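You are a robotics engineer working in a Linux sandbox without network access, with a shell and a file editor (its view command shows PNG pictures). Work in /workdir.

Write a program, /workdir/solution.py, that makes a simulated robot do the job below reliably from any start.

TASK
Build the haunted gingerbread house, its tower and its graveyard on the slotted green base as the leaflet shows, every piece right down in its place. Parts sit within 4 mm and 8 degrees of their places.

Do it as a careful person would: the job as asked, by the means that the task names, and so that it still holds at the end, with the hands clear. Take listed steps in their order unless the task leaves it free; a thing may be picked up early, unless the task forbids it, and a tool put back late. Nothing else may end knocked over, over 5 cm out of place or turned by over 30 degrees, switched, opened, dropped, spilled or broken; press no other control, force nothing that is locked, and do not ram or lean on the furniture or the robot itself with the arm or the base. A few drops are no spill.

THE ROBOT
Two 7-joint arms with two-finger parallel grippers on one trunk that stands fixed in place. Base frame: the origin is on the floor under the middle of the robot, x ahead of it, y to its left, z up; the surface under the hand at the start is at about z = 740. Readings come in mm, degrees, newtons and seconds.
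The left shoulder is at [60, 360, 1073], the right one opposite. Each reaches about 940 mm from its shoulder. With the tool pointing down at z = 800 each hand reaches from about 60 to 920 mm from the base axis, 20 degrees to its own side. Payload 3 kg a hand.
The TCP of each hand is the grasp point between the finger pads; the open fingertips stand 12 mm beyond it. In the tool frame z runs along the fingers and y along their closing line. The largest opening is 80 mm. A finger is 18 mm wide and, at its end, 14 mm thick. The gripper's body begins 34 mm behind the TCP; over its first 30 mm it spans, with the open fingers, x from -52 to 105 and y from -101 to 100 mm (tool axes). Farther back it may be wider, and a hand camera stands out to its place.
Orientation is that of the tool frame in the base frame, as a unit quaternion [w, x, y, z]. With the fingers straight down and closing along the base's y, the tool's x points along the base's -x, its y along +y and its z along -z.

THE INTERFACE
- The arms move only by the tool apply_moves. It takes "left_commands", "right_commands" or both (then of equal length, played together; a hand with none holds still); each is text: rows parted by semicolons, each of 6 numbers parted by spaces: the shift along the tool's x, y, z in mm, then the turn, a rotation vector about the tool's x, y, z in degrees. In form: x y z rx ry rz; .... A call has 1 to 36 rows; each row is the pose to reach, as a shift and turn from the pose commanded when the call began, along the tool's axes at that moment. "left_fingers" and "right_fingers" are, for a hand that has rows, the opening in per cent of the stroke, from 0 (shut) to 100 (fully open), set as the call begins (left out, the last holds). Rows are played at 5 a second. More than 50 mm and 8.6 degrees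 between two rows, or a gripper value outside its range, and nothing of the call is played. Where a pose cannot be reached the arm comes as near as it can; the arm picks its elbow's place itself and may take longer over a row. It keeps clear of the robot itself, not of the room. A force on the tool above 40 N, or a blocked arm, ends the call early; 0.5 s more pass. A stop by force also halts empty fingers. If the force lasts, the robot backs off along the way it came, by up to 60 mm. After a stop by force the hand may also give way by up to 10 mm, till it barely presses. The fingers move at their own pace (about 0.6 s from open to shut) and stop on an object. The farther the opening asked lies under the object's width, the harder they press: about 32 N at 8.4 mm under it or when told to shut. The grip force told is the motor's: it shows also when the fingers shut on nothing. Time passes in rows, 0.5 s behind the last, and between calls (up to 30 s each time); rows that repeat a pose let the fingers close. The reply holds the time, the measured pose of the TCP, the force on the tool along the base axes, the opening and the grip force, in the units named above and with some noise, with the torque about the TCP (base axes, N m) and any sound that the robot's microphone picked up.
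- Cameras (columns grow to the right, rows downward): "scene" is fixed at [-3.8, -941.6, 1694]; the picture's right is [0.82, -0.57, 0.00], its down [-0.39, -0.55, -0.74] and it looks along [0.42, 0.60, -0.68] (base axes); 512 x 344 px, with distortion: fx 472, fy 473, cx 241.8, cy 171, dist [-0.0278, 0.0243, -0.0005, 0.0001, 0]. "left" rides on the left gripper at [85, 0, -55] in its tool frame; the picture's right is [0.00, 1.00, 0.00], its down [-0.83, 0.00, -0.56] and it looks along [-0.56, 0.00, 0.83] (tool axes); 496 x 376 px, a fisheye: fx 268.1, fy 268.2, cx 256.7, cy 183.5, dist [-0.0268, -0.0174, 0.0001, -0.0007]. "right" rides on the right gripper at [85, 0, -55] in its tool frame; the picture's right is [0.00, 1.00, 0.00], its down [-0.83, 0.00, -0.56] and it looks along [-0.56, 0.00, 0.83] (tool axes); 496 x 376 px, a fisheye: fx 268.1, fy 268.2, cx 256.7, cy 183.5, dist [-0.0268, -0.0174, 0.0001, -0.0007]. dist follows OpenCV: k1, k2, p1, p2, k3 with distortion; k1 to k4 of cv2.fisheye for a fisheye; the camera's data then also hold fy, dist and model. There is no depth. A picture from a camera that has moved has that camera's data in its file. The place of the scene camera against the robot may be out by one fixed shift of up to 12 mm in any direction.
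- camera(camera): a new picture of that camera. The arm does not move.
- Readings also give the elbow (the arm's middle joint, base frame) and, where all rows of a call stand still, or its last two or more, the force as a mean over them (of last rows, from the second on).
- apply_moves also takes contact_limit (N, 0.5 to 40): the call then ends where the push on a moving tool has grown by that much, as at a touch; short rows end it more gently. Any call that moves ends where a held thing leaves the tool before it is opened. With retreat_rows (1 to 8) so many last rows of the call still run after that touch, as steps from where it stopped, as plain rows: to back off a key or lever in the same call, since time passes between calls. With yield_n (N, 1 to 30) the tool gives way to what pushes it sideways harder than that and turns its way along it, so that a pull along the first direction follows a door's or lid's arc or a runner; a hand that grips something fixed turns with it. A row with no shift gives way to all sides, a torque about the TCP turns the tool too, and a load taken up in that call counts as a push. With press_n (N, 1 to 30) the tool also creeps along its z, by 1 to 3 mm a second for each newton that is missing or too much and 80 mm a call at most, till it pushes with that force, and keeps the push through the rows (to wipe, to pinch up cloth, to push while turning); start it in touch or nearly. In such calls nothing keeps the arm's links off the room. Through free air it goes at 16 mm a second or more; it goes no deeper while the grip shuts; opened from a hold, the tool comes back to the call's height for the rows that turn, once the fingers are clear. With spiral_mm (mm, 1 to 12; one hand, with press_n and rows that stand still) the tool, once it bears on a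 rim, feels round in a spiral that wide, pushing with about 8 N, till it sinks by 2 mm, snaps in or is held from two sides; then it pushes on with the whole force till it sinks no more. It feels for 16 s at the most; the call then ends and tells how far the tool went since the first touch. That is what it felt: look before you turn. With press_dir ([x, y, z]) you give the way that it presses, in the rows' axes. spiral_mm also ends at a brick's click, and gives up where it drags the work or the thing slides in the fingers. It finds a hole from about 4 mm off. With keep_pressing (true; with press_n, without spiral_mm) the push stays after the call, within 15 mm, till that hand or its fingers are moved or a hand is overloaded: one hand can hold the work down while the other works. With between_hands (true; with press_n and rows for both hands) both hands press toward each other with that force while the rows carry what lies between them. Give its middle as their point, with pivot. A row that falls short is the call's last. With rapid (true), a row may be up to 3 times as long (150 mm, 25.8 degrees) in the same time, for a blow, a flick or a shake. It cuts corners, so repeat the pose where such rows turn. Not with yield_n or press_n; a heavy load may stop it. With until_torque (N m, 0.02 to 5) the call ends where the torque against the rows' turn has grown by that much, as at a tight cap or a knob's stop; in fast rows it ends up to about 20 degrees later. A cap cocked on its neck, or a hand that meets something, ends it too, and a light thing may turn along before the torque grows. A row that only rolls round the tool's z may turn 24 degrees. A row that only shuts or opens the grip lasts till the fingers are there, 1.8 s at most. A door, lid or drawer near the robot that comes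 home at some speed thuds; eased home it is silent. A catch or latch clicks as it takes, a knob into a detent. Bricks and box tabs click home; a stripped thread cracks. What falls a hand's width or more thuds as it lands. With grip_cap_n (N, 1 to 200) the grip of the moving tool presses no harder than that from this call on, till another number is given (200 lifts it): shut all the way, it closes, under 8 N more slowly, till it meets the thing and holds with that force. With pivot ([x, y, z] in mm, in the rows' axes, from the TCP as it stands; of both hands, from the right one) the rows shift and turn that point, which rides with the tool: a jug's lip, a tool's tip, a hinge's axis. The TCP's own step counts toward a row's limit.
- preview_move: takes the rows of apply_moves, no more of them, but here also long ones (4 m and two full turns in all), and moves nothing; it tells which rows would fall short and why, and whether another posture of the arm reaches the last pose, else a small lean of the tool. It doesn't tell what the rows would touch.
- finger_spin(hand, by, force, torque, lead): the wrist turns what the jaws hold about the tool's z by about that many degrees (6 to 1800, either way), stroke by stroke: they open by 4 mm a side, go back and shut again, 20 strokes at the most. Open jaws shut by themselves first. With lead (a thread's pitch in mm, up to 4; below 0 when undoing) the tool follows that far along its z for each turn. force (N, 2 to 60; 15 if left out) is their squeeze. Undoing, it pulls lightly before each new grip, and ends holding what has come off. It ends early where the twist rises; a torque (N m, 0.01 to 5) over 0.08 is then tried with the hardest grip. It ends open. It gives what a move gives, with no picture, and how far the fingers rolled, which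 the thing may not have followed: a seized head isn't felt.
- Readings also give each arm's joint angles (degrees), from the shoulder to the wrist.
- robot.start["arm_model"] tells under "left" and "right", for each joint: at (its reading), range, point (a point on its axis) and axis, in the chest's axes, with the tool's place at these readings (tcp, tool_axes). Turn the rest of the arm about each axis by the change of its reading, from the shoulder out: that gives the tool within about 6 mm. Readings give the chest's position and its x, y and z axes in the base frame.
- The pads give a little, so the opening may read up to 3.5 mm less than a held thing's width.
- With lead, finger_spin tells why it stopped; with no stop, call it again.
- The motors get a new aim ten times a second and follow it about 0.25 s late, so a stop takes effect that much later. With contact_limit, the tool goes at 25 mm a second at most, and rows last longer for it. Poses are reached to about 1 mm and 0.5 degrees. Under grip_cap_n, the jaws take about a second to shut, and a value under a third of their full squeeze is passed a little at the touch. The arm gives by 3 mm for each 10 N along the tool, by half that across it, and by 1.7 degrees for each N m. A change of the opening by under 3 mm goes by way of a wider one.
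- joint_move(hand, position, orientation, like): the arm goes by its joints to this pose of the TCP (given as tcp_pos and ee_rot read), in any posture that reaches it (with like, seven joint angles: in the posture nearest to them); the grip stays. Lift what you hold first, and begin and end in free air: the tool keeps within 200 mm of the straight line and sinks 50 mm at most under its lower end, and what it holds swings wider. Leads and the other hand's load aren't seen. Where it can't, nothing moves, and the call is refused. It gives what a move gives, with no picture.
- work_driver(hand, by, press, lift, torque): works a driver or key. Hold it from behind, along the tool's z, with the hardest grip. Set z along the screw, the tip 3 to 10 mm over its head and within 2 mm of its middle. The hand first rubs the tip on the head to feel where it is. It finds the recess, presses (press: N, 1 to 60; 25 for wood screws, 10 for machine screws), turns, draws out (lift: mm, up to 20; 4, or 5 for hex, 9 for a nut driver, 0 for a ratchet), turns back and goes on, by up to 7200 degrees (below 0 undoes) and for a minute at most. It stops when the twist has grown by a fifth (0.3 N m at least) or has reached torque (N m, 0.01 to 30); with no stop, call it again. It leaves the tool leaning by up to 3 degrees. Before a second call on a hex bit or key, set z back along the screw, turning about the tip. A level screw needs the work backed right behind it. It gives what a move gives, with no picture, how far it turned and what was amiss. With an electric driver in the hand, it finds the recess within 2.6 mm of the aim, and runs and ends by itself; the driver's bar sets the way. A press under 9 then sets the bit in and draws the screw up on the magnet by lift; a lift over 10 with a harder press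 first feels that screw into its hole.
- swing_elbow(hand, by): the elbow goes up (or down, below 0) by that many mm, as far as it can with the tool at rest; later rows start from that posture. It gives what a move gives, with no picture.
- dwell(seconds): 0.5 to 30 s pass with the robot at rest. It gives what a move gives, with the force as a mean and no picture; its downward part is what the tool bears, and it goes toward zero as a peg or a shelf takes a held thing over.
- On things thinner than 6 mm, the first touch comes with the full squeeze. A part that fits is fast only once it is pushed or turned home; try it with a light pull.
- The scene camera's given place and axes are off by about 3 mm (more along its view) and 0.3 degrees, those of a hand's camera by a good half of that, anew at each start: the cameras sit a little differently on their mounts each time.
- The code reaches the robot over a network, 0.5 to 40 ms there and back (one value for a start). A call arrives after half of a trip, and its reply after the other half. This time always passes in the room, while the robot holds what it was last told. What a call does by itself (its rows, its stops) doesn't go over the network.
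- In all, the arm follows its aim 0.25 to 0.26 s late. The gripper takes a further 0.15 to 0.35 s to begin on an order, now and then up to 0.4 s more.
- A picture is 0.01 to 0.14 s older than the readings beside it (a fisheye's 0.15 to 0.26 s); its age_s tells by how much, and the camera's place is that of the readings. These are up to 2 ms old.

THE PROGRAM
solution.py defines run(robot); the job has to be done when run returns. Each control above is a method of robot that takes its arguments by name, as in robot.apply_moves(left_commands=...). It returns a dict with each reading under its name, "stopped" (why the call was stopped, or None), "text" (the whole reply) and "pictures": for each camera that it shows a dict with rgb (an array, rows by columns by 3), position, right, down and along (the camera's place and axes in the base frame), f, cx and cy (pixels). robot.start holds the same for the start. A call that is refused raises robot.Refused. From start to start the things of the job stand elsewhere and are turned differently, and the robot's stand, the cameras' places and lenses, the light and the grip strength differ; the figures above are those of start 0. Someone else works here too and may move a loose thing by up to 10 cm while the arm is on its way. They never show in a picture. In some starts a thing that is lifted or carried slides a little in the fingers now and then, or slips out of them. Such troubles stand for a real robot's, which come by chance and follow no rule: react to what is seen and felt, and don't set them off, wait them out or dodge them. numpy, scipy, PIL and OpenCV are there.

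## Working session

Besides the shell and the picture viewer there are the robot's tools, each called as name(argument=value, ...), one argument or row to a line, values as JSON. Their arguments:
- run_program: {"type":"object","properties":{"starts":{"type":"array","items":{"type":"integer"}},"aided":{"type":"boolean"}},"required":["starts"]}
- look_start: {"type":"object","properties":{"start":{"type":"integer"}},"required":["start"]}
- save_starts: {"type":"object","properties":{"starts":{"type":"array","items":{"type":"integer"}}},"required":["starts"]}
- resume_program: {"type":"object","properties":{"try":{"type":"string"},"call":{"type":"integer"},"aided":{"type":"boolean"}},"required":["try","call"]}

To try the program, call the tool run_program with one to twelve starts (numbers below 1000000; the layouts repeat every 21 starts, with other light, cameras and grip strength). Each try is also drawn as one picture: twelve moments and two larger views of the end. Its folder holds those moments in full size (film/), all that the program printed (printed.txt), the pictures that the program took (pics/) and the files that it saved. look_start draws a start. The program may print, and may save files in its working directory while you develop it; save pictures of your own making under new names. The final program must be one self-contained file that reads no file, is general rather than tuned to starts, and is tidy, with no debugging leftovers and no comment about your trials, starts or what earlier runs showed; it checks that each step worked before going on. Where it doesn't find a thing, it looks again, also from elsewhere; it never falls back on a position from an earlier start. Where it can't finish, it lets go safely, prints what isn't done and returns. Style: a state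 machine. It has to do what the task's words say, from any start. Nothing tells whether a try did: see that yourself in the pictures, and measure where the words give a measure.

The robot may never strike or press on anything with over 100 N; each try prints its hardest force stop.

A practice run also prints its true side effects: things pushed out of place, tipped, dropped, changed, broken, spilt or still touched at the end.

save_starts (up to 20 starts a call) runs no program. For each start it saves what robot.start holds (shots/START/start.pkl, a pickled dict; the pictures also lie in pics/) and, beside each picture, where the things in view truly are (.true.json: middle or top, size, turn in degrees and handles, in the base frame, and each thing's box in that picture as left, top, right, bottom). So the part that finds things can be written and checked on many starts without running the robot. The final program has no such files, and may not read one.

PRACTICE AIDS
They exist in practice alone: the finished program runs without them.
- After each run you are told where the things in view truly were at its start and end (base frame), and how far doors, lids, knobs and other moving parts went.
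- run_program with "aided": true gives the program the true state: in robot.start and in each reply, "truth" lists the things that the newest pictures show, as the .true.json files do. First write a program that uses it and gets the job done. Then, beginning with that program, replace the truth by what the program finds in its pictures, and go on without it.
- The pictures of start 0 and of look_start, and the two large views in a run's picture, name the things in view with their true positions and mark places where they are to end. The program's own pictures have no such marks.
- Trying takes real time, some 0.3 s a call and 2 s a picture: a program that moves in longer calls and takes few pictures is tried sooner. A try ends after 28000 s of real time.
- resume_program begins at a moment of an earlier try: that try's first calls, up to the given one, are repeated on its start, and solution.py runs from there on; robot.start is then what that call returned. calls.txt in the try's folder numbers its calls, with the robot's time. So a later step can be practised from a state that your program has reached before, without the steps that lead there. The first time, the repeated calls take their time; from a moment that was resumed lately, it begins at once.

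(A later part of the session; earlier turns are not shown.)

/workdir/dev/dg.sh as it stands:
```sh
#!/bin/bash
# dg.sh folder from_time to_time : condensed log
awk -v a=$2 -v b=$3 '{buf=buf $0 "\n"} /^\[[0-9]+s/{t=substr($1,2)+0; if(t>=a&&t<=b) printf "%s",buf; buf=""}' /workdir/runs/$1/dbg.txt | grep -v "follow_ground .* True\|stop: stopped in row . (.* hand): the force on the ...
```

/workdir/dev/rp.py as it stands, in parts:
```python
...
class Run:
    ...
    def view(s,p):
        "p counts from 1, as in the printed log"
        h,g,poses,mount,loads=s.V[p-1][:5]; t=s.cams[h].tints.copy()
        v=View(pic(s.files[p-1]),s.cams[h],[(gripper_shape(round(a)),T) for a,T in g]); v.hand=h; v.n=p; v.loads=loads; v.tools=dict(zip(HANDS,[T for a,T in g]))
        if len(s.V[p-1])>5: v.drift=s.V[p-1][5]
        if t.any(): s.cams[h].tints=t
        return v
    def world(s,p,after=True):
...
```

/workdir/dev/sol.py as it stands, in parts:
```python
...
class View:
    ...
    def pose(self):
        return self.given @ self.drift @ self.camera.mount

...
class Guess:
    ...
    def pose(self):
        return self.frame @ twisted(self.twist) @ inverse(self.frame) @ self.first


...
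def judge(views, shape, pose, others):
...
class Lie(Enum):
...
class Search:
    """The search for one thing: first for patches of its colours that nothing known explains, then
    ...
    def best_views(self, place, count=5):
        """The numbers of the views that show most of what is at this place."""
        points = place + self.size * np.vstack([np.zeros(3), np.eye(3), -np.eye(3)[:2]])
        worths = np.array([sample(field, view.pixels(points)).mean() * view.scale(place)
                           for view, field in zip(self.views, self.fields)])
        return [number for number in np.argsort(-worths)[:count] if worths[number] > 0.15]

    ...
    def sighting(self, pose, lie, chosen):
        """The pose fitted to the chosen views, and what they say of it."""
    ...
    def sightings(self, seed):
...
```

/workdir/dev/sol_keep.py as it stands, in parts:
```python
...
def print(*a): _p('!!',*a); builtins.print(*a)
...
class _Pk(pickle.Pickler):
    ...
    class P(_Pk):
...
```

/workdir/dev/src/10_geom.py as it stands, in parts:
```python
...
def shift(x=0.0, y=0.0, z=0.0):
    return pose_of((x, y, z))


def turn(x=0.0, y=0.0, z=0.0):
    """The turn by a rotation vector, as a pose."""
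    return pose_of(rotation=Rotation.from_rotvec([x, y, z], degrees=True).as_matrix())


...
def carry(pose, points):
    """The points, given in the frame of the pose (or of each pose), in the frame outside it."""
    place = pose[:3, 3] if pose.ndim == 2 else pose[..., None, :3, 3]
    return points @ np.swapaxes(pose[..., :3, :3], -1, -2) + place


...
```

```bash
cd /workdir/dev; cat src/70_search.py
```

```text
# ----------------------------------------------------------------------------------------------
# Finding things in the pictures
# ----------------------------------------------------------------------------------------------

MAP_STEP = 4.0
MAP = np.stack(np.meshgrid(np.arange(250, 1200, MAP_STEP), np.arange(-800, 700, MAP_STEP), [0], indexing="ij"), -1)[:, :, 0]
MARKED = 0.1
# Steps (x, y and a turn) over the table, to the next poses on the level, and to the next poses at any tilt.
SWEEP = np.array(list(product(range(-2, 3), range(-2, 3), [0], [0], [0])), float)
TIPPING = np.array(list(product((0, -1, 1), repeat=5)), float)
SLIDING = TIPPING[~TIPPING[:, 2:4].any(1)]
# Tilts to all sides, and steps from one fit to where a better one may be.
ROCKING = np.pad(np.vstack([[0, 0], circle(1, 36)]), ((0, 0), (2, 1)))
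HOPS = np.vstack([np.diag([5, 5, 14, 14, 12]), -np.diag([5, 5, 14, 14, 12]), np.outer([90, 180, 270], (0, 0, 0, 0, 1))])


@cache
def telling_spots(shape, count):
    """Spots of equal area, spread over the shape's telling faces."""
    spots = shape.spots
    if shape.radius > 100:
        spots = spots[(spots["colour"] != PALE) & (spots["normal"] @ (0, -0.3, 1) > 0.5)]
    total = np.cumsum(spots["area"])
    spots = spots[np.searchsorted(total, (np.arange(count) + 0.5) / count * total[-1])]
    spots["area"] = total[-1] / count
    return spots


def moved(poses, pivot, steps):
    """Each pose after each step, the turn being about the pivot in its own frame."""
    pivots = carry(poses, pivot[None])[:, None, 0]
    result = np.tile(np.eye(4), (len(poses), len(steps), 1, 1))
    result[..., :3, :3] = Rotation.from_rotvec(steps[:, 2:], degrees=True).as_matrix() @ poses[:, None, :3, :3]
    result[..., :3, 3] = pivots + steps[:, :3] * (1, 1, 0) - result[..., :3, :3] @ pivot
    return result


@cache
def tumbles(kind):
    """Turns that spread evenly over all the ways in which a part of this kind may lie."""
    rolls = [0] if kind.sides == ROUND else range(0, 360 // kind.sides, 30)
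    return np.array([turn(z=heading) @ turn(x=tilt) @ turn(z=roll)
                     for heading, tilt, roll in product(range(0, 360, 30), range(0, 181, 30), rolls) if tilt % 180 or not roll])


def read_marks(views, kind, pose, others):
    """The turn about the part's own axis that best lays its marks where the views show them, how much
    of them then shows, and what share that is of those in sight."""
    if kind.marks is None:
        return np.eye(4), 0.0, 0.0
    angles = np.arange(-180 / kind.faces, 180 / kind.faces, 1.5) if kind.faces < kind.sides else np.zeros(1)
    shown, seen = mark_shares(views, kind, pose @ np.array([turn(z=angle) for angle in angles]), others)
    best = np.argmax(shown - 1e-4 * np.abs(angles))
    share = shown[best] / (seen[best] + 0.5)
    return turn(z=angles[best]), shown[best] * (share > MARKED), share


class Lie(Enum):
    SEATED = auto()
    LOOSE = auto()
    PROPPED = auto()


@dataclass
class Sighting:
    """A pose, how the part lies there, and what the views say of it: their verdict, how well the part's
    colours fill it, and what read_marks tells."""
    pose: np.ndarray
    lie: Lie
    verdict: Verdict
    fill: float
    spin: np.ndarray = None
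    faced: float = 0.0
    marked: float = 0.0

    @property
    def worth(self):
        worth = self.verdict.edges + 0.4 * (self.fill - self.verdict.around) + 0.5 * self.marked
        worth += 0.08 * (self.lie is Lie.SEATED and self.pose[2, 2] > 0.998) - 0.07 * (self.lie is Lie.PROPPED)
        return worth * self.verdict.seen / (self.verdict.seen + 50)


class Search:
    """The search for one thing: first for patches of its colours that nothing known explains, then
    for the poses that cover most of such a patch, which are then fitted and judged by their edges."""

    def __init__(self, views, world, thing):
        self.views, self.world, self.thing, self.shape = views, world, thing, thing.shape
        self.others = world.seen(thing)
        self.spots = telling_spots(self.shape, 200 if self.shape.radius > 100 else 70)
        self.pivot = self.spots["at"].mean(0)
        self.size = np.sqrt(np.mean(dot(self.spots["at"] - self.pivot, self.spots["at"] - self.pivot)))
        explained = [other for other in self.others if other is not world.bench and not (other is world.base and thing.kind)]
        screens = screens_of(explained)
        if thing.kind and not thing.seated:
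            screens += [(PATH, world.base.pose), (BRINK, world.bench.pose)]
        self.fields = [view.field * view.bare(screens) for view in views]
        self.clues = [{colour: (self.chance(view, colour) - 0.35) * field for colour in np.unique(self.spots["colour"])}
                      for view, field in zip(views, self.fields)]

    def chance(self, view, colour):
        """How likely each pixel is to show this colour of the thing; a panel's windows, door and icing count as biscuit."""
        if colour in (PALE, STONE):
            chances = view.chances(colour) * np.maximum(view.relief, 1 - view.bare(screens_of([self.world.bench])))
            return chances * self.off_rims(view) if colour == STONE and self.thing.fallen else chances
        if colour == BISCUIT and self.thing.kind.sides == 2:
            decked = np.max([view.chances(each) for each in (BISCUIT, YELLOW, PURPLE)], axis=0)
            return cv2.morphologyEx(decked, cv2.MORPH_CLOSE, np.ones((7, 7)))
        return view.chances(colour)

    def off_rims(self, view):
        """A picture that is one except along the rims of the mat and the racks, where mixed colours look pale."""
        clear = np.ones(view.rgb.shape[:2], np.float32)
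        for solid in BENCH.solids:
            corners = carry(self.world.bench.pose, solid.edges["at"][np.abs(solid.edges["along"][:, 2]) < 0.5])
            ways = 5 * solid.edges["along"][np.abs(solid.edges["along"][:, 2]) < 0.5] @ self.world.bench.pose[:3, :3].T
            lines = view.pixels(np.stack([corners - ways, corners + ways], 1))[dot(unit(corners - view.eye), view.pose[:3, 2]) > 0.5]
            cv2.polylines(clear, list(np.rint(lines).astype(np.int32)), False, 0.3, 4)
        return clear

    def resting(self, poses):
        """The poses at the height at which the thing would rest."""
        if self.thing.kind:
            return self.world.laid_down(self.shape, poses)
        poses[..., 2, 3] = self.thing.level
        return poses

    def seeds(self, count, near=()):
        """The middles of the likeliest patches on a map of the table; those near these poses are likelier."""
        points = MAP.copy()
        if self.thing.kind:
            points[..., 2] = self.world.floor(points) + 0.9 * self.size
        else:
            points[..., 2] = self.thing.level + self.pivot[2]
        colours = [colour for colour in self.clues[0] if (self.spots["colour"] == colour).mean() > 0.15]
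        sums = np.zeros((1 + len(colours), *MAP.shape[:2]), np.float32)
        for view, field, clues in zip(self.views, self.fields, self.clues):
            pixels, pictures = view.pixels(points), [field] + [np.abs(clues[colour] + 0.35 * field) for colour in colours]
            sums += view.scale(points) * np.array([sample(picture, pixels) for picture in pictures])
        shares = [cv2.GaussianBlur((total / (sums[0] + 0.5)) ** 1.5, (0, 0), 0.4 * self.size / MAP_STEP) for total in sums[1:]]
        share = np.prod(shares, axis=0) ** (1 / len(shares))
        if self.thing.kind:
            ways = np.rint(circle(1.5 * self.shape.radius / MAP_STEP, 16)[:8]).astype(int)
            share -= 0.8 * np.max([np.minimum(np.roll(share, way, (0, 1)), np.roll(share, -way, (0, 1))) for way in ways], axis=0)
            share *= TABLE_TOP.outside(carry(inverse(self.world.bench.pose), points)) < 0
        for pose in near:
            share *= 1 + np.exp(-(np.linalg.norm(points - pose[:3, 3], axis=-1) / 150) ** 2)
        found = []
        while len(found) < count and share.max() > 0.05:
            cell = np.unravel_index(share.argmax(), share.shape)
            found.append(points[cell])
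            share[np.linalg.norm(points - points[cell], axis=-1) < 1.5 * self.size] = 0
        return found

    def cover(self, poses, chosen):
        """For each pose, the clues that the thing would cover in the chosen views, and its area there."""
        at, normals = carry(poses, self.spots["at"]), self.spots["normal"] @ np.swapaxes(poses[..., :3, :3], -1, -2)
        total, area = np.zeros((2, *poses.shape[:-2]))
        for number in chosen:
            view, sight = self.views[number], self.views[number].eye - at
            pixels = view.pixels(at)
            sizes = np.maximum(0, np.einsum("...i,...i", sight, normals)) * np.einsum("...i,...i", sight, sight) ** -1.5
            for colour, clue in self.clues[number].items():
                which = self.spots["colour"] == colour
                total += dot(sample(clue, pixels[..., which, :]), sizes[..., which])
            area += dot(sample(self.fields[number], pixels), sizes)
        return total, area

    def best_views(self, place, count=5):
        """The numbers of the views that show most of what is at this place."""
        points = place + self.size * np.vstack([np.zeros(3), np.eye(3), -np.eye(3)[:2]])
        worths = np.array([sample(field, view.pixels(points)).mean() * view.scale(place)
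                           for view, field in zip(self.views, self.fields)])
        return [number for number in np.argsort(-worths)[:count] if worths[number] > 0.15]

    def stands(self):
        """The ways in which the thing may stand or lie, by its tilt. The bench and the leaflet face the robot."""
        kind = self.thing.kind
        if kind:
            spans = [(tilt, 0, 360 if tilt % 180 else 360 / kind.sides) for tilt in kind.rests]
        else:
            spans = [(0, 0, 360) if self.thing is self.world.base else (0, -130, -49)]
        return [np.array([turn(z=heading) @ turn(x=tilt) for heading in np.arange(*span, 20)]) for tilt, *span in spans]

    def rough_poses(self, seed, stands, chosen, resting, nudges):
        """The resting poses near the seed that cover most, each unlike the others."""
        poses, steps, step = shift(*seed) @ stands @ shift(*-self.pivot), SWEEP, 0.45 * self.size
        rounds = ((6, 1), (4, 0.5), (3, 0.25), (3, 0.12)) if nudges is SLIDING else ((16, 1), (10, 0.5), (8, 0.4), (6, 0.25), (6, 0.12))
        for keep, share in rounds:
            trials = resting(moved(poses, self.pivot, steps * (step, step, 20, 20, 20) * share))
            totals = self.cover(trials, chosen)[0]
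            ranked, poses, steps = trials[np.arange(len(trials)), totals.argmax(1)][np.argsort(-totals.max(1))], [], nudges
            for pose in ranked:
                if len(poses) < keep and all(apart(pose, other)[1] > 35 for other in poses):
                    poses.append(pose)
            poses = np.array(poses)
        return poses

    def props(self, seed):
        """Ways to lay poses down at any tilt: on the table, mat, racks and base, and also on the parts near the seed."""
        points = np.concatenate([self.shape.corners, self.shape.skin[::len(self.shape.skin) // 90]])
        near = [other for other in self.others if other.kind
                and np.linalg.norm((other.middle - seed)[:2]) < 0.6 * (other.shape.radius + self.shape.radius)]
        return [partial(laid_on, Terrain([self.world.bench, self.world.base] + props).heights, points)
                for props in [[]] + [near] * bool(near)]

    def settled(self, pose, resting):
        """The pose after the part has tipped as far as it would."""
        for tilt in (6, 6, 3, 3, 1.5, 1.5, 0.7, 0.3):
            trials = resting(moved(pose[None], self.pivot, tilt * ROCKING)[0])
            pose = trials[carry(trials, self.pivot[None])[:, 0, 2].argmin()]
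        return pose

    def sighting(self, pose, lie, chosen):
        """The pose fitted to the chosen views, and what they say of it."""
        views, kind = [self.views[number] for number in chosen], self.thing.kind
        turning = 0.001 if kind and kind.sides == ROUND else 1
        if not kind:
            guess, reaches = level_guess(self.thing, pose), (16, 10, 6, 3, 2)
        elif lie is Lie.SEATED:
            guess, reaches = Guess(self.thing, pose, pose, (0.8, 0.8, 0.3, 1, 0.5, 30 * turning / kind.shape.radius)), (3, 2, 1.5)
        elif lie is Lie.PROPPED:
            guess, reaches = level_guess(self.thing, pose, 8, 4, 10, 20), (6, 5, 3.5, 2.5, 2)
        else:
            upright = kind.peg and abs(pose[2, 2]) > 0.998
            up, tilt = (0.4, 0.3) if upright or self.thing.fallen else (2, 4)
            guess, reaches = level_guess(self.thing, pose, 8, up, tilt, 20 * (turning if upright else 1)), (5, 3.5, 2.5, 2)
        fit(views, [guess], self.others, reaches)
        pose = guess.pose
        total, area = self.cover(pose, chosen)
        found = Sighting(pose, lie, judge(views, self.shape, pose, self.others), total / (0.65 * area + 1e-12))
        if kind:
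            found.spin, found.faced, found.marked = read_marks(views, kind, pose, self.others)
        if kind and lie is not Lie.SEATED:
            sunk = max(0, self.resting(pose)[2, 3] - pose[2, 3])
            found.pose, found.verdict.edges = shift(z=min(sunk, 2)) @ pose, found.verdict.edges - 0.05 * max(0, sunk - 2)
        return found

    def sightings(self, seed):
        kind, chosen = self.thing.kind, self.best_views(seed, 5 if self.thing.kind else 8)
        if not chosen:
            return []
        trials = [(pose, Lie.LOOSE) for stands in self.stands()
                  for pose in self.rough_poses(seed, stands, chosen, self.resting, SLIDING)]
        if kind:
            sockets = [pose for pose in map(self.world.goal, self.world.sockets(self.thing))
                       if np.linalg.norm((pose[:3, 3] - seed)[:2]) < 25]
            trials += [(pose, Lie.SEATED) for socket in sockets for pose in kind.seatings(socket)]
        if self.thing.fallen:
            trials += [(pose, Lie.PROPPED) for resting in self.props(seed)
                       for pose in self.rough_poses(seed, tumbles(kind), chosen[:3], resting, TIPPING)]
        return [self.sighting(pose, lie, chosen) for pose, lie in trials]

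    def near(self, poses, seated):
        """The best of the sightings that begin at these poses."""
        lies = [Lie.SEATED] if seated else [Lie.LOOSE] + [Lie.PROPPED] * self.thing.fallen
        return max((self.sighting(pose, lie, range(len(self.views))) for pose, lie in product(poses, lies)),
                   key=lambda found: found.worth)

    def polished(self, found):
        """The best sighting that hops from this one lead to, with the part at rest if the views allow."""
        middle = carry(found.pose, self.pivot)
        chosen, props = self.best_views(middle), self.props(middle)
        for _ in range(4):
            hops = HOPS if found.lie is Lie.PROPPED else HOPS[~HOPS[:, 2:4].any(1)]
            trials = [(pose, found.lie) for pose in moved(found.pose[None], self.pivot, hops)[0]]
            trials += [(self.settled(found.pose, resting), Lie.LOOSE) for resting in props] + [(found.pose, Lie.PROPPED)]
            best = max((self.sighting(pose, lie, chosen) for pose, lie in trials), key=lambda each: each.worth)
            if best.worth < found.worth + 0.01:
                break
            found = best
        return found

    def best(self, seeds, poses=()):
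        """The best sighting near the seeds or at these poses."""
        found = [each for seed in seeds for each in self.sightings(seed)]
        found += [self.sighting(pose, Lie.LOOSE, self.best_views(carry(pose, self.pivot))) for pose in poses]
        found.sort(key=lambda each: -each.worth)
        if self.thing.fallen:
            found += [self.polished(each) for each in found[:3] if each.lie is not Lie.SEATED]
        return max(found, key=lambda each: each.worth, default=None)
```

```bash
cd /workdir/dev; export OMP_NUM_THREADS=1; bash dg.sh 023_start118 0 130 150 | sed -n '10,26p'; python rp.py 023_start118 14,15,16,51,52,53,54,55 slim_drum
```

```text
(no output)
```

View /workdir/dev/a.png

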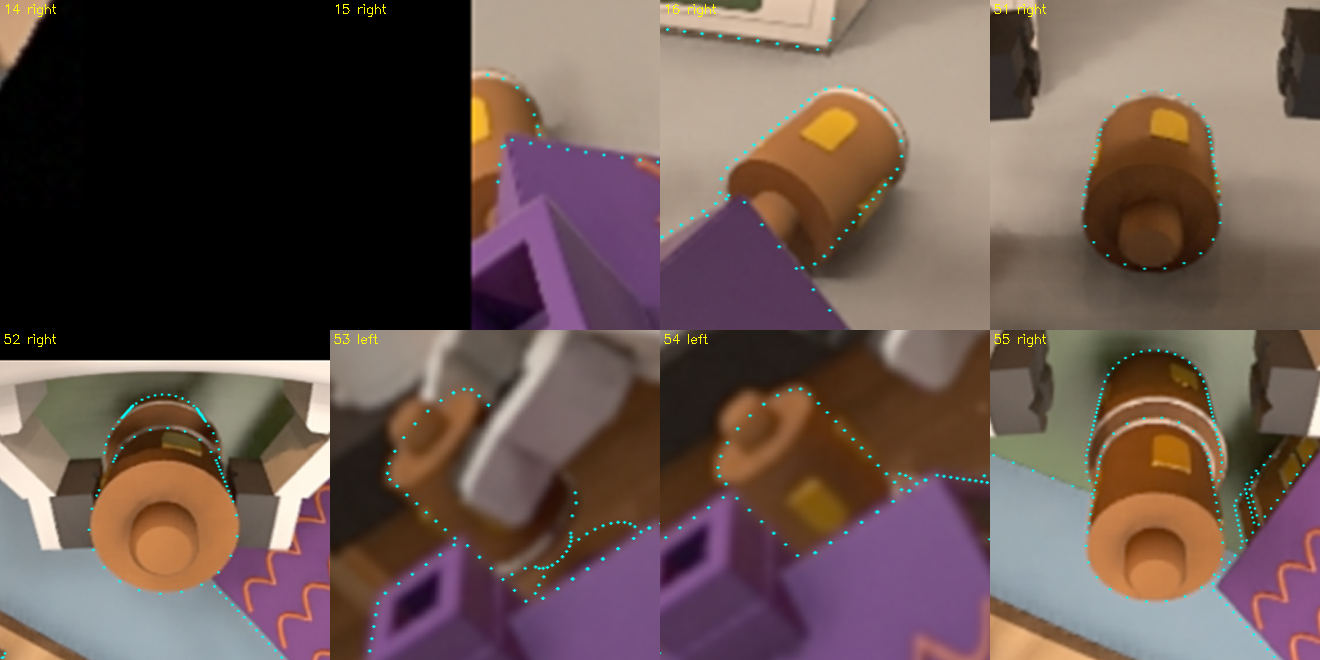

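```bash
cd /workdir/dev; cat src/60_view.py; cat /tmp/pa.txt /tmp/pb.txt
```

```text
# ----------------------------------------------------------------------------------------------
# Pictures
# ----------------------------------------------------------------------------------------------

# Each colour in a balanced picture, as (red less green, blue less green, log of brightness):
# its middle, the way in which shade spreads it, and its width across that way.
PALETTE = {
    PALE: ((0.17, -0.16, 0.10), (-0.02, 0.00, 0.20), 0.030),
    BLUE: ((-0.10, 0.05, 0.02), (-0.01, 0.01, 0.10), 0.019),
    WOOD: ((0.43, -0.35, 0.01), (-0.03, 0.00, 0.10), 0.030),
    GREEN: ((-0.09, -0.37, -0.24), (0.01, 0.02, 0.10), 0.035),
    BISCUIT: ((0.76, -0.46, -0.56), (-0.18, 0.08, 0.30), 0.090),
    PURPLE: ((0.51, 0.40, -0.34), (-0.01, -0.08, 0.13), 0.081),
    ORANGE: ((0.95, -0.62, -0.25), (-0.05, 0.05, 0.25), 0.090),
    BRICK: ((0.77, -0.19, -0.96), (-0.20, 0.02, 0.28), 0.146),
    STONE: ((0.33, -0.26, -0.19), (-0.06, 0.03, 0.24), 0.073),
    LIQUORICE: ((0.49, -0.22, -1.15), (-0.17, 0.04, 0.44), 0.103),
    YELLOW: ((0.42, -0.95, -0.30), (0.00, 0.05, 0.30), 0.080),
    BLACK: ((0.08, -0.08, -1.60), (0.00, 0.00, 0.40), 0.100),
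}
# The same in full light, and in shade, where things take on some of the colour of what is around them.
SHADES = [
    (BISCUIT, (0.68, -0.45, -0.05), (-0.04, 0.02, 0.20), 0.040),
    (PALE, (0.16, -0.15, -0.65), (-0.02, 0.00, 0.30), 0.035),
    (BLUE, (-0.05, 0.00, -0.65), (-0.06, 0.04, 0.28), 0.030),
    (WOOD, (0.50, -0.38, -0.45), (-0.08, 0.05, 0.25), 0.030),
    (WOOD, (0.42, -0.35, -0.95), (0.03, -0.01, 0.30), 0.060),
    (GREEN, (-0.08, -0.40, -0.85), (0.02, 0.07, 0.40), 0.080),
    (BISCUIT, (0.80, -0.53, -1.15), (0.15, -0.02, 0.20), 0.085),
    (PURPLE, (0.58, 0.26, -0.95), (-0.04, 0.10, 0.35), 0.120),
    (ORANGE, (1.08, -0.60, -0.65), (-0.03, 0.02, 0.20), 0.070),
    (BRICK, (1.15, -0.26, -1.15), (-0.12, 0.03, 0.20), 0.080),
    (STONE, (0.29, -0.22, -0.75), (-0.03, 0.03, 0.25), 0.040),
    (STONE, (0.39, -0.26, -0.70), (-0.02, 0.00, 0.15), 0.035),
    (STONE, (0.19, -0.31, -1.00), (-0.02, 0.03, 0.28), 0.065),
    (LIQUORICE, (0.47, -0.21, -1.20), (-0.10, 0.00, 0.22), 0.055),
    (LIQUORICE, (0.62, -0.20, -1.50), (-0.05, 0.00, 0.20), 0.070),
]
# How far a pixel that looks like one colour (column) still speaks for another (row).
KINSHIP = np.eye(len(PALETTE) + 1, len(PALETTE), dtype=np.float32)
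KINSHIP[PALE, STONE] = KINSHIP[STONE, PALE] = KINSHIP[BISCUIT, YELLOW] = 1.0
KINSHIP[BISCUIT, [ORANGE, BRICK]] = KINSHIP[[ORANGE, BRICK], BISCUIT] = KINSHIP[LIQUORICE, [BRICK, BLACK]] = 0.6
# The logs of red and of blue over green for the table, the mat, the racks and the base.
BACKDROP = np.array([(0.16, -0.18), (-0.10, 0.05), (0.37, -0.45), (-0.08, -0.40)])


@lru_cache(maxsize=32)
def gripper_shape(gap):
    """The fingers at this gap and the hand's body, for telling what they hide."""
    low, high = gripper_boxes(gap)
    return Shape([block(*zip(a, b), PALE, 100) for a, b in zip(low - 1, high + 1)][:2 * len(FINGER) + 4])


def colour_features(rgb):
    level = rgb.mean(-1) + 8
    return np.stack([(rgb[..., 0] - rgb[..., 1]) / level, (rgb[..., 2] - rgb[..., 1]) / level, np.log(level)], -1)


def sample(image, pixels):
    """The image's values at these places (any array of column and row)."""
    flat = pixels.reshape(-1, 2).astype(np.float32)
    flat = np.pad(flat, ((0, -len(flat) % 256 + 256), (0, 0))).reshape(-1, 256, 2)
    values = cv2.remap(image, flat, None, cv2.INTER_LINEAR, borderMode=cv2.BORDER_REPLICATE)
    return values.reshape(-1, *image.shape[2:])[:pixels.size // 2].reshape(pixels.shape[:-1] + image.shape[2:])


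class Camera:
    """What has been learnt of a hand's camera: its true pose in the one given, and its colour cast."""

    def __init__(self):
        self.mount, self.tints = np.eye(4), np.zeros((200, 200), np.float32)

    def learn_tints(self, rgb):
        logs = np.log(rgb[:250:3, ::3][rgb[:250:3, ::3, 1] > 50] + 4)
        self.tints += np.histogram2d(logs[:, 0] - logs[:, 1], logs[:, 2] - logs[:, 1], 200, [(-1.005, 0.995)] * 2)[0]

    def gains(self):
        """The gains of red, green and blue that bring the backdrop to its usual colours."""
        density = cv2.GaussianBlur(self.tints, (0, 0), 2.5) ** 0.25
        match = sum(density[x - 25:x + 26, y - 25:y + 26] for x, y in np.rint(100 + 100 * BACKDROP).astype(int))
        red, blue = (np.array(np.unravel_index(match.argmax(), match.shape)) - 25) / 100
        return np.exp([-red, 0, -blue]).astype(np.float32)


class View:
    """A hand camera's picture, with the grippers (shape and pose) as they stood. Its drift is the twist
    by which the arm's true place differs from the one that was read."""

    def __init__(self, picture, camera, grippers):
        self.camera, self.grippers, self.drift = camera, grippers, np.eye(4)
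        axes = Rotation.from_matrix(np.array([picture["right"], picture["down"], picture["along"]]).T)
        self.given = pose_of(picture["position"], axes.as_matrix())
        self.focal, self.centre = np.array([picture["f"], picture["fy"]]), np.array([picture["cx"], picture["cy"]])
        self.bend = np.r_[np.array(picture["dist"])[::-1], 1.0]
        self.rgb = cv2.GaussianBlur(np.asarray(picture["rgb"], np.float32), (0, 0), 0.6)
        camera.learn_tints(self.rgb)

    @property
    def pose(self):
        return self.given @ self.drift @ self.camera.mount

    @property
    def eye(self):
        return self.pose[:3, 3]

    def features(self):
        features = colour_features(self.rgb * self.camera.gains())
        near = [np.linalg.norm(features[..., :2] - PALETTE[colour][0][:2], axis=-1) < 0.08 for colour in (BLUE, GREEN)]
        levels = np.concatenate([features[..., 2][mask] - PALETTE[colour][0][2] for mask, colour in zip(near, (BLUE, GREEN))])
        features[..., 2] -= np.median(levels) if len(levels) > 2000 else np.percentile(features[..., 2], 75)
        return features

    @cached_property
    def percentages(self):
        """For each colour, a picture of how likely each pixel is to show it. Black means a small dark spot,
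        icing a thin bright line, and yellow a hue that is yellower than biscuit."""
        features, odds = self.features(), np.zeros((len(PALETTE), *self.rgb.shape[:2]), np.float32)
        for colour, middle, streak, width in [(colour, *lit) for colour, lit in PALETTE.items()] + SHADES:
            whiten = np.linalg.inv(np.linalg.cholesky(np.outer(streak, streak) + np.diag([width, width, 0.12]) ** 2))
            off = cv2.transform(features, np.column_stack([whiten, -whiten @ middle]))
            odds[colour] += np.linalg.det(whiten) / (1 + np.einsum("ijk,ijk->ij", off, off) / 7) ** 5
        chances = np.tensordot(KINSHIP, odds, 1) / (odds.sum(0) + 0.3)
        dip = cv2.morphologyEx(np.log(self.rgb[..., 0] + 8), cv2.MORPH_BLACKHAT, np.ones((11, 11)))
        ridge = cv2.dilate(cv2.morphologyEx(np.log(self.rgb[..., 2] + 8), cv2.MORPH_TOPHAT, np.ones((9, 9))), np.ones((3, 3)))
        redness, blueness = features[..., 0], features[..., 1]
        chances[BLACK], chances[ICING] = dip / (dip + 0.2), np.clip(ridge / 0.5 - 0.2, 0, 1)
        chances[YELLOW] = np.clip((-blueness / np.maximum(redness - blueness, 0.9) - 0.4) / 0.2, 0, 1)
        return np.rint(100 * chances).astype(np.uint8)

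    def chances(self, colour):
        return self.percentages[colour] * np.float32(0.01)

    @cached_property
    def relief(self):
        """How much each pixel's brightness stands out from that of the pale ones around it, from 0 to 1."""
        level = np.clip(100 * self.features()[..., 2] + 170, 0, 255)
        size = round(55 * self.focal[0] / np.clip(self.eye[2] - TABLE_Z, 110, 400)) | 1
        neutral = 255 * (np.indices(level.shape).sum(0) % 2)
        excess = level - cv2.medianBlur(np.where(self.chances(PALE) > 0.6, level, neutral).astype(np.uint8), size) - 0.5
        return cv2.morphologyEx(np.clip(np.maximum(excess, -0.5 * excess) / 7 - 0.4, 0, 1), cv2.MORPH_CLOSE, np.ones((5, 5)))

    def chance(self, colours, pixels):
        """How likely each place in the picture (the first axis goes with the colours) shows its colour."""
        found = np.zeros(pixels.shape[:-1], np.float32)
        for colour in np.unique(colours):
            found[colours == colour] = 0.01 * sample(self.percentages[colour], pixels[colours == colour])
        return found

    def pixels(self, points):
        pose = self.pose
        x, y, z = pose[:3, :3].T @ (points - pose[:3, 3]).reshape(-1, 3).T
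        off_axis = np.sqrt(x * x + y * y) + 1e-9
        angle = np.minimum(np.arctan2(off_axis, z), 1.4)
        bent = angle * np.polyval(self.bend, angle * angle) / off_axis
        pixels = [x * bent * self.focal[0] + self.centre[0], y * bent * self.focal[1] + self.centre[1]]
        return np.stack(pixels, 1).reshape(*points.shape[:-1], 2)

    def scale(self, points):
        """Pixels to a millimetre at these points."""
        return self.focal[0] / np.linalg.norm(points - self.eye, axis=-1)

    def rays(self, pixels):
        flat = (pixels - self.centre) / self.focal
        angle = bent = np.maximum(np.linalg.norm(flat, axis=-1, keepdims=True), 1e-9)
        for _ in range(5):
            angle = np.minimum(bent / np.polyval(self.bend, angle ** 2), 1.4)
        return np.concatenate([flat / bent * np.sin(angle), np.cos(angle)], -1) @ self.pose[:3, :3].T

    def bare(self, screens):
        """A picture that is one where the view shows none of these screens (shape and pose)."""
        height, width = self.rgb.shape[:2]
        pixels = np.stack(np.meshgrid(np.arange(1.5, width, 4), np.arange(1.5, height, 4)), -1)
        free = in_sight(self.eye, self.eye + 3000 * self.rays(pixels.reshape(-1, 2)), screens).reshape(pixels.shape[:2])
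        return cv2.erode(cv2.resize(free.astype(np.float32), (width, height)), np.ones((3, 3)))

    @cached_property
    def field(self):
        """A picture that is one where the view is good and shows no gripper."""
        inside = np.zeros(self.rgb.shape[:2], np.float32)
        cv2.circle(inside, np.rint(self.centre).astype(int), round(0.92 * self.focal[0]), 1, -1)
        return np.pad((inside * self.bare(self.grippers))[2:-2, 2:-2], 2)

    def sees(self, points, things):
        """Which points lie in the picture, with no gripper and none of these things before them."""
        pixels = self.pixels(points)
        seen = ((pixels > 3) & (pixels < np.array(self.rgb.shape[1::-1]) - 4)).all(1)
        seen &= np.linalg.norm((pixels - self.centre) / self.focal, axis=1) < 0.92
        seen[seen] = in_sight(self.eye, points[seen], self.grippers + screens_of(things))
        return seen


def screens_of(things):
    return [(thing.shape, thing.pose) for thing in things]


def in_sight(eye, points, screens):
    """Which points the eye sees past these screens (shape and pose)."""
    seen = np.ones(len(points), bool)
    if len(points):
        rays, reach = unit(points - eye), np.linalg.norm(points - eye, axis=1)
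        for shape, pose in screens:
            way = carry(pose, shape.middle) - eye
            if ((rays @ way) ** 2).max() > way @ way - shape.radius ** 2:
                seen &= shape.entry(pose, eye, rays) > reach - 1.5
    return seen


# ----------------------------------------------------------------------------------------------
# Fitting the models to the pictures
# ----------------------------------------------------------------------------------------------

MOUNT_SPREAD, DRIFT_SPREAD = (2, 2, 2.5, 0.2, 0.2, 0.2), (1.2, 1.2, 1.2, 0.15, 0.15, 0.15)


def twisted(twist):
    return shift(*twist[:3]) @ turn(*twist[3:])


def twist_of(pose):
    return np.r_[pose[:3, 3], rotation_vector(pose[:3, :3])]


@dataclass
class Guess:
    """A pose for a thing. It may differ from the first one by a twist (mm and degrees, in the frame
    given) of about this spread."""
    thing: Thing
    first: np.ndarray
    frame: np.ndarray
    spread: tuple
    twist: np.ndarray = field(default_factory=lambda: np.zeros(6))

    @property
    def pose(self):
        return self.frame @ twisted(self.twist) @ inverse(self.frame) @ self.first


def level_guess(thing, pose, across=20.0, up=0.01, tilt=0.001, heading=30.0):
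    return Guess(thing, pose, shift(*carry(pose, thing.shape.middle)), (across, across, up, tilt, tilt, heading))


@dataclass
class Matches:
    """Edge points of a model, each with the picture's edge nearby: how far outward that lies (pixels),
    how clear it is (0 to 1), how a move of the point shows across the edge, the point's length, and
    the chance that its colour goes on beyond it."""
    at: np.ndarray
    offset: np.ndarray
    clarity: np.ndarray
    slope: np.ndarray
    length: np.ndarray
    beyond: np.ndarray


def visible_outline(view, shape, pose, others):
    """The outline's points that the view sees, their pixels, and the outward ways in the picture."""
    edges = shape.outline(pose, view.eye)
    margin = edges["inward"] * (1.5 / view.scale(edges["at"]))[:, None]
    edges = edges[view.sees(np.concatenate([edges["at"] + margin, edges["at"] - margin]), others).reshape(2, -1).all(0)]
    pixels, ahead, inside = view.pixels(edges["at"] + np.array([0 * edges["along"], edges["along"], edges["inward"]]))
    outward = unit((ahead - pixels)[:, ::-1] * (1, -1))
    return edges, pixels, -outward * np.sign(dot(outward, inside - pixels))[:, None]


def match_edges(view, shape, pose, others, reach):
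    """Searches across the model's outline, up to reach (mm), for the picture's edges."""
    edges, pixels, outward = visible_outline(view, shape, pose, others)
    scale, rows = view.scale(edges["at"]), np.arange(len(edges))
    reach = np.clip(reach * scale, 1.6, 16)
    steps = np.arange(-4 - 2 * np.ceil(reach.max(initial=0)), 5 + 2 * np.ceil(reach.max(initial=0))) / 2
    line = pixels[:, None] + steps[:, None] * outward[:, None]
    rgb = sum(sample(view.rgb, line + side * (outward[:, ::-1] * (1, -1))[:, None]) for side in (-1, 0, 1)) / 3
    piped, blue = (edges["colour"] == ICING)[:, None], rgb[..., 2]
    ridge = 1.5 * np.maximum(0, blue[:, 3:-3] - np.maximum(blue[:, :-6], blue[:, 6:]))
    strength = np.where(piped, ridge, np.linalg.norm(rgb[:, 4:-2] - rgb[:, 2:-4], axis=2))
    before, peak, after = strength[:, :-2], strength[:, 1:-1], strength[:, 2:]
    contrast, chance = peak / (rgb[:, 4:-4].mean(2) + 30), view.chance(edges["colour"], line)
    icing = view.chance(np.full(len(edges), ICING), line[:, 8:]) * (edges["colour"] == BISCUIT)[:, None]
    inside, outside = np.maximum(chance[:, :-8], chance[:, 2:-6]), np.maximum(chance[:, 8:], icing) * ~piped
    clarity = contrast / (contrast + 0.06) * (0.3 + 0.7 * inside) * (1 - 0.6 * outside) * ((peak >= before) & (peak > after))
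    away = np.abs(steps[4:-4]) / reach[:, None]
    best = (clarity * np.where(away <= 1, 1 - 0.4 * away ** 2, 0)).argmax(1)
    before, peak, after = before[rows, best], peak[rows, best], after[rows, best]
    offset = steps[4:-4][best] + 0.25 * (after - before) / np.maximum(2 * peak - before - after, 1e-6)
    slope = np.stack([dot(view.pixels(edges["at"] + 0.1 * axis) - pixels, outward) / 0.1 for axis in np.eye(3)], 1)
    clarity = clarity[rows, best] * (away[rows, best] <= 1)
    beyond = chance[:, -1] * ~np.isin(edges["colour"], (PALE, STONE, ICING))
    return Matches(edges["at"], np.where(clarity > 0, offset, 0), clarity, slope, edges["length"] * scale, beyond)


def twist_rates(frame, matches):
    """How the matched points move across their edges, for each part of a twist in this frame."""
    slope, arm = matches.slope @ frame[:3, :3], (matches.at - frame[:3, 3]) @ frame[:3, :3]
    return np.hstack([slope, np.radians(np.cross(arm, slope))])


def fit(views, guesses, things, reaches, drifting=False, cameras=()):
    """Moves the guesses until the models' outlines lie on the pictures' edges, and with them the views'
    drifts, if asked, and the mounts of the cameras named. The things may hide the outlines."""
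    if not views:
        return
    drifters = list(views) if drifting else []
    unknowns = [*guesses, *drifters, *cameras]
    spreads = [guess.spread for guess in guesses] + [DRIFT_SPREAD] * len(drifters) + [MOUNT_SPREAD] * len(cameras)
    prior = np.concatenate(spreads) ** -2.0
    for reach in reaches:
        rates, offsets, weights, limits = [], [], [], []
        for view, guess in product(views, guesses):
            found = match_edges(view, guess.thing.shape, guess.pose, [t for t in things if t is not guess.thing], reach)
            own, seeing = twist_rates(guess.frame @ shift(*guess.twist[:3]), found), -twist_rates(view.pose, found)
            rates.append(np.hstack([own * (unknown is guess) + seeing * (unknown is view or unknown is view.camera)
                                    for unknown in unknowns]))
            scale = view.scale(found.at)
            offsets.append(found.offset)
            weights.append(found.clarity ** 2 * found.length / 6 / (0.3 ** 2 + (0.25 * scale) ** 2))
            limits.append(np.maximum(0.5, 0.3 * reach * scale))
        rates, offsets, weights, limits = map(np.concatenate, (rates, offsets, weights, limits))
        twists = np.concatenate([guess.twist for guess in guesses] + [twist_of(view.drift) for view in drifters]
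                                + [twist_of(camera.mount) for camera in cameras])
        step = np.zeros(len(prior))
        for slack in (3, 1.7, 1, 1):
            trust = weights / (1 + ((offsets - rates @ step) / (slack * limits)) ** 2) ** 2
            stiffness = rates.T @ (rates * trust[:, None]) + np.diag(prior)
            step = np.linalg.solve(stiffness, rates.T @ (trust * offsets) - prior * twists)
        twists = iter((twists + step).reshape(-1, 6))
        for guess in guesses:
            guess.twist = next(twists)
        for view in drifters:
            view.drift = twisted(next(twists))
        for camera in cameras:
            camera.mount = twisted(next(twists))


def facing_spots(view, shape, pose):
    """The spots on the shape's faces that are turned to the view: places, colours, areas in pixels."""
    at, normals = carry(pose, shape.spots["at"]), shape.spots["normal"] @ pose[:3, :3].T
    facing = dot(unit(view.eye - at), normals)
    keep = facing > 0.15
    return at[keep], shape.spots["colour"][keep], (shape.spots["area"] * facing * view.scale(at) ** 2)[keep]


@dataclass
class Verdict:
    """How well pictures bear out a pose: the shares of the outline that lie on clear edges and of the
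    faces that have their colour, the share of the surroundings that have it too, and the length
    of outline seen (pixels)."""
    edges: float
    inside: float
    around: float
    seen: float


def judge(views, shape, pose, others):
    sums = np.zeros(4)
    for view in views:
        found = match_edges(view, shape, pose, others, 1.5)
        at, colours, areas = facing_spots(view, shape, pose)
        areas = areas * view.sees(at, others)
        close = 1 / (1 + (found.offset / np.maximum(0.8, 0.7 * view.scale(found.at))) ** 4)
        sums += (found.length @ (np.minimum(1, found.clarity / 0.45) * close),
                 found.length.sum() * (areas @ view.chance(colours, view.pixels(at))) / max(areas.sum(), 1e-6),
                 found.length @ found.beyond, found.length.sum())
    return Verdict(*(sums[:3] / max(sums[3], 1e-6)), sums[3])


def mark_shares(views, kind, poses, others):
    """For each of these poses of the same form, how well their colours show at the marks that the
    views would see, and how much of the marks they would see at all."""
    at, normals = carry(poses, kind.marks["at"]), kind.marks["normal"] @ np.swapaxes(poses[..., :3, :3], -1, -2)
    shown, seen = np.zeros((2, len(poses)))
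    for view in views:
        weights = np.clip(3 * dot(unit(view.eye - at), normals) - 0.5, 0, 1) * view.scale(at)
        weights *= view.sees(at.reshape(-1, 3), others).reshape(weights.shape)
        shown += dot(weights, view.chance(kind.marks["colour"], view.pixels(at).swapaxes(0, 1)).T - 0.25)
        seen += weights.sum(1)
    return shown, seen
```

```bash
cd /workdir/dev; export OMP_NUM_THREADS=1; cat > t4.py <<'E'
from rp import *
for folder in sys.argv[1:]:
    R=Run(folder); out={}
    for name,c,p,*_ in R.L:
        if name not in('pick','check','survey','find','carry') or p<14 or p>130: continue
        v=R.view(p); w=R.world(p,name!='pick')
        for t in w.parts:
            if 'drum' not in t.name or t.pose is None or np.linalg.norm(t.middle-v.eye)>230: continue
            S=Search([v],w,t); H=t.shape.corners[:,2].max()
            if judge([v],t.shape,t.pose,S.others).seen<200: continue
            a,b=[S.sighting(q,Lie.PROPPED,[0]) for q in (t.pose,t.pose@shift(z=H)@turn(x=180))]
            if max(a.worth,b.worth)>.6: out.setdefault(t.name,[]).append(f"{p}{'L' if abs(t.pose[2,2])<.7 else ''}:{a.worth-b.worth:.2f}/{a.marked-b.marked:.2f}")
    for k,o in out.items(): print(folder[-3:],k,' '.join(o[:14]))
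E
python t4.py 023_start118 023_start129 023_start117 023_start121 023_start109; cat /tmp/pa.txt /tmp/pb.txt
```

```text
118 wide drum 41:0.33/0.66 46:0.18/0.60 50:-0.06/0.60 72:-0.01/0.61 72:-0.01/0.61 72:-0.01/0.61
118 slim drum 51L:-0.03/-0.13 55:-0.13/-0.43 72:-0.35/-0.52 72:-0.35/-0.52 72:-0.35/-0.52 82:-0.10/-0.45
129 slim drum 21L:0.22/0.15 26L:0.08/0.15 77L:0.32/0.32 81:0.57/0.49
129 wide drum 72:-0.06/0.00 76:-0.43/0.00 81:-0.15/0.60
117 wide drum 20:0.25/0.59 46:0.19/0.34
117 slim drum 51:0.02/0.11
121 wide drum 20:0.44/0.52 50:0.26/0.56 52:0.24/0.53 73:0.39/0.67 77:0.03/0.57
121 slim drum 20L:0.23/0.54 27:-0.08/0.35 78:-0.14/0.45 82:0.19/0.44
109 wide drum 20:0.37/0.58 29:0.27/0.52 33:0.23/0.51 57:0.17/0.36 94:-0.09/0.60
109 slim drum 59:0.13/0.33 95:0.15/0.43 99:0.02/0.45
11 61s ghos:l4>bench,r1 grav:r7
```

```bash
cd /workdir/dev; export OMP_NUM_THREADS=1; cat > t5.py <<'E'
from rp import *
R=Run('023_start118'); w=R.world(16); t=next(p for p in w.parts if p.name=='slim drum'); P=t.pose
for ps in (list(range(3,13)),list(range(3,17)),[51]):
    V=[R.view(p) for p in ps]; t.pose=None; S=Search(V,w,t); mid=carry(P,t.shape.middle)
    print(ps[-1],[ps[i] for i in S.best_views(mid)])
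    F=sorted(S.sightings(mid),key=lambda f:-f.worth)[:3]+[S.sighting(q,Lie.LOOSE,S.best_views(mid)) for q in (P,P@shift(z=40)@turn(x=180))]
    for f in F: print('  ',f.pose[:3,2].round(2),carry(f.pose,np.array([0,0,20.])).round(),'w%.2f e%.2f fill%.2f ar%.2f m%.2f'%(f.worth,f.verdict.edges,f.fill,f.verdict.around,f.marked))
E
python t5.py;  cat /tmp/pa.txt /tmp/pb.txt
```

```text
12 [11, 7, 10, 12, 6]
   [-1.    0.03 -0.  ] [ 892. -299.  755.] w0.90 e0.64 fill0.59 ar0.02 m0.26
   [ 1.   -0.03 -0.09] [ 894. -300.  754.] w0.79 e0.56 fill0.58 ar0.02 m0.17
   [-0.  0. -1.] [ 885. -300.  760.] w0.39 e0.35 fill0.43 ar0.08 m-0.11
   [-1.    0.03  0.03] [ 892. -299.  755.] w0.92 e0.61 fill0.60 ar0.02 m0.36
   [ 0.99 -0.04 -0.09] [ 894. -300.  754.] w0.82 e0.57 fill0.64 ar0.02 m0.17
16 [16, 13, 11, 7, 10]
   [ 1.   -0.03 -0.03] [ 893. -300.  756.] w1.06 e0.65 fill0.72 ar0.00 m0.39
   [-1.    0.03  0.02] [ 893. -300.  756.] w0.96 e0.64 fill0.63 ar0.02 m0.31
   [-0.  0.  1.] [ 881. -300.  770.] w0.36 e0.33 fill0.41 ar0.10 m-0.13
   [-1.    0.03  0.02] [ 893. -300.  756.] w0.97 e0.65 fill0.64 ar0.02 m0.31
   [ 1.   -0.03 -0.03] [ 893. -300.  756.] w1.08 e0.66 fill0.77 ar0.00 m0.38
51 [51]
   [-1.    0.03  0.06] [ 893. -300.  757.] w0.92 e0.77 fill0.59 ar0.00 m0.17
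   [-0.72 -0.69  0.  ] [ 891. -309.  757.] w0.44 e0.41 fill0.42 ar0.10 m-0.02
   [-0. -0.  1.] [ 880. -300.  770.] w0.23 e0.26 fill0.27 ar0.00 m-0.20
   [-1.    0.05  0.04] [ 893. -300.  757.] w0.96 e0.82 fill0.59 ar0.00 m0.18
   [ 1.   -0.04 -0.05] [ 893. -300.  757.] w0.99 e0.81 fill0.53 ar0.00 m0.30
0 67s ghos:r7,air[260,-100,90]a103,l1 grav:r5
11 61s ghos:l4>bench,r1 grav:r7
```

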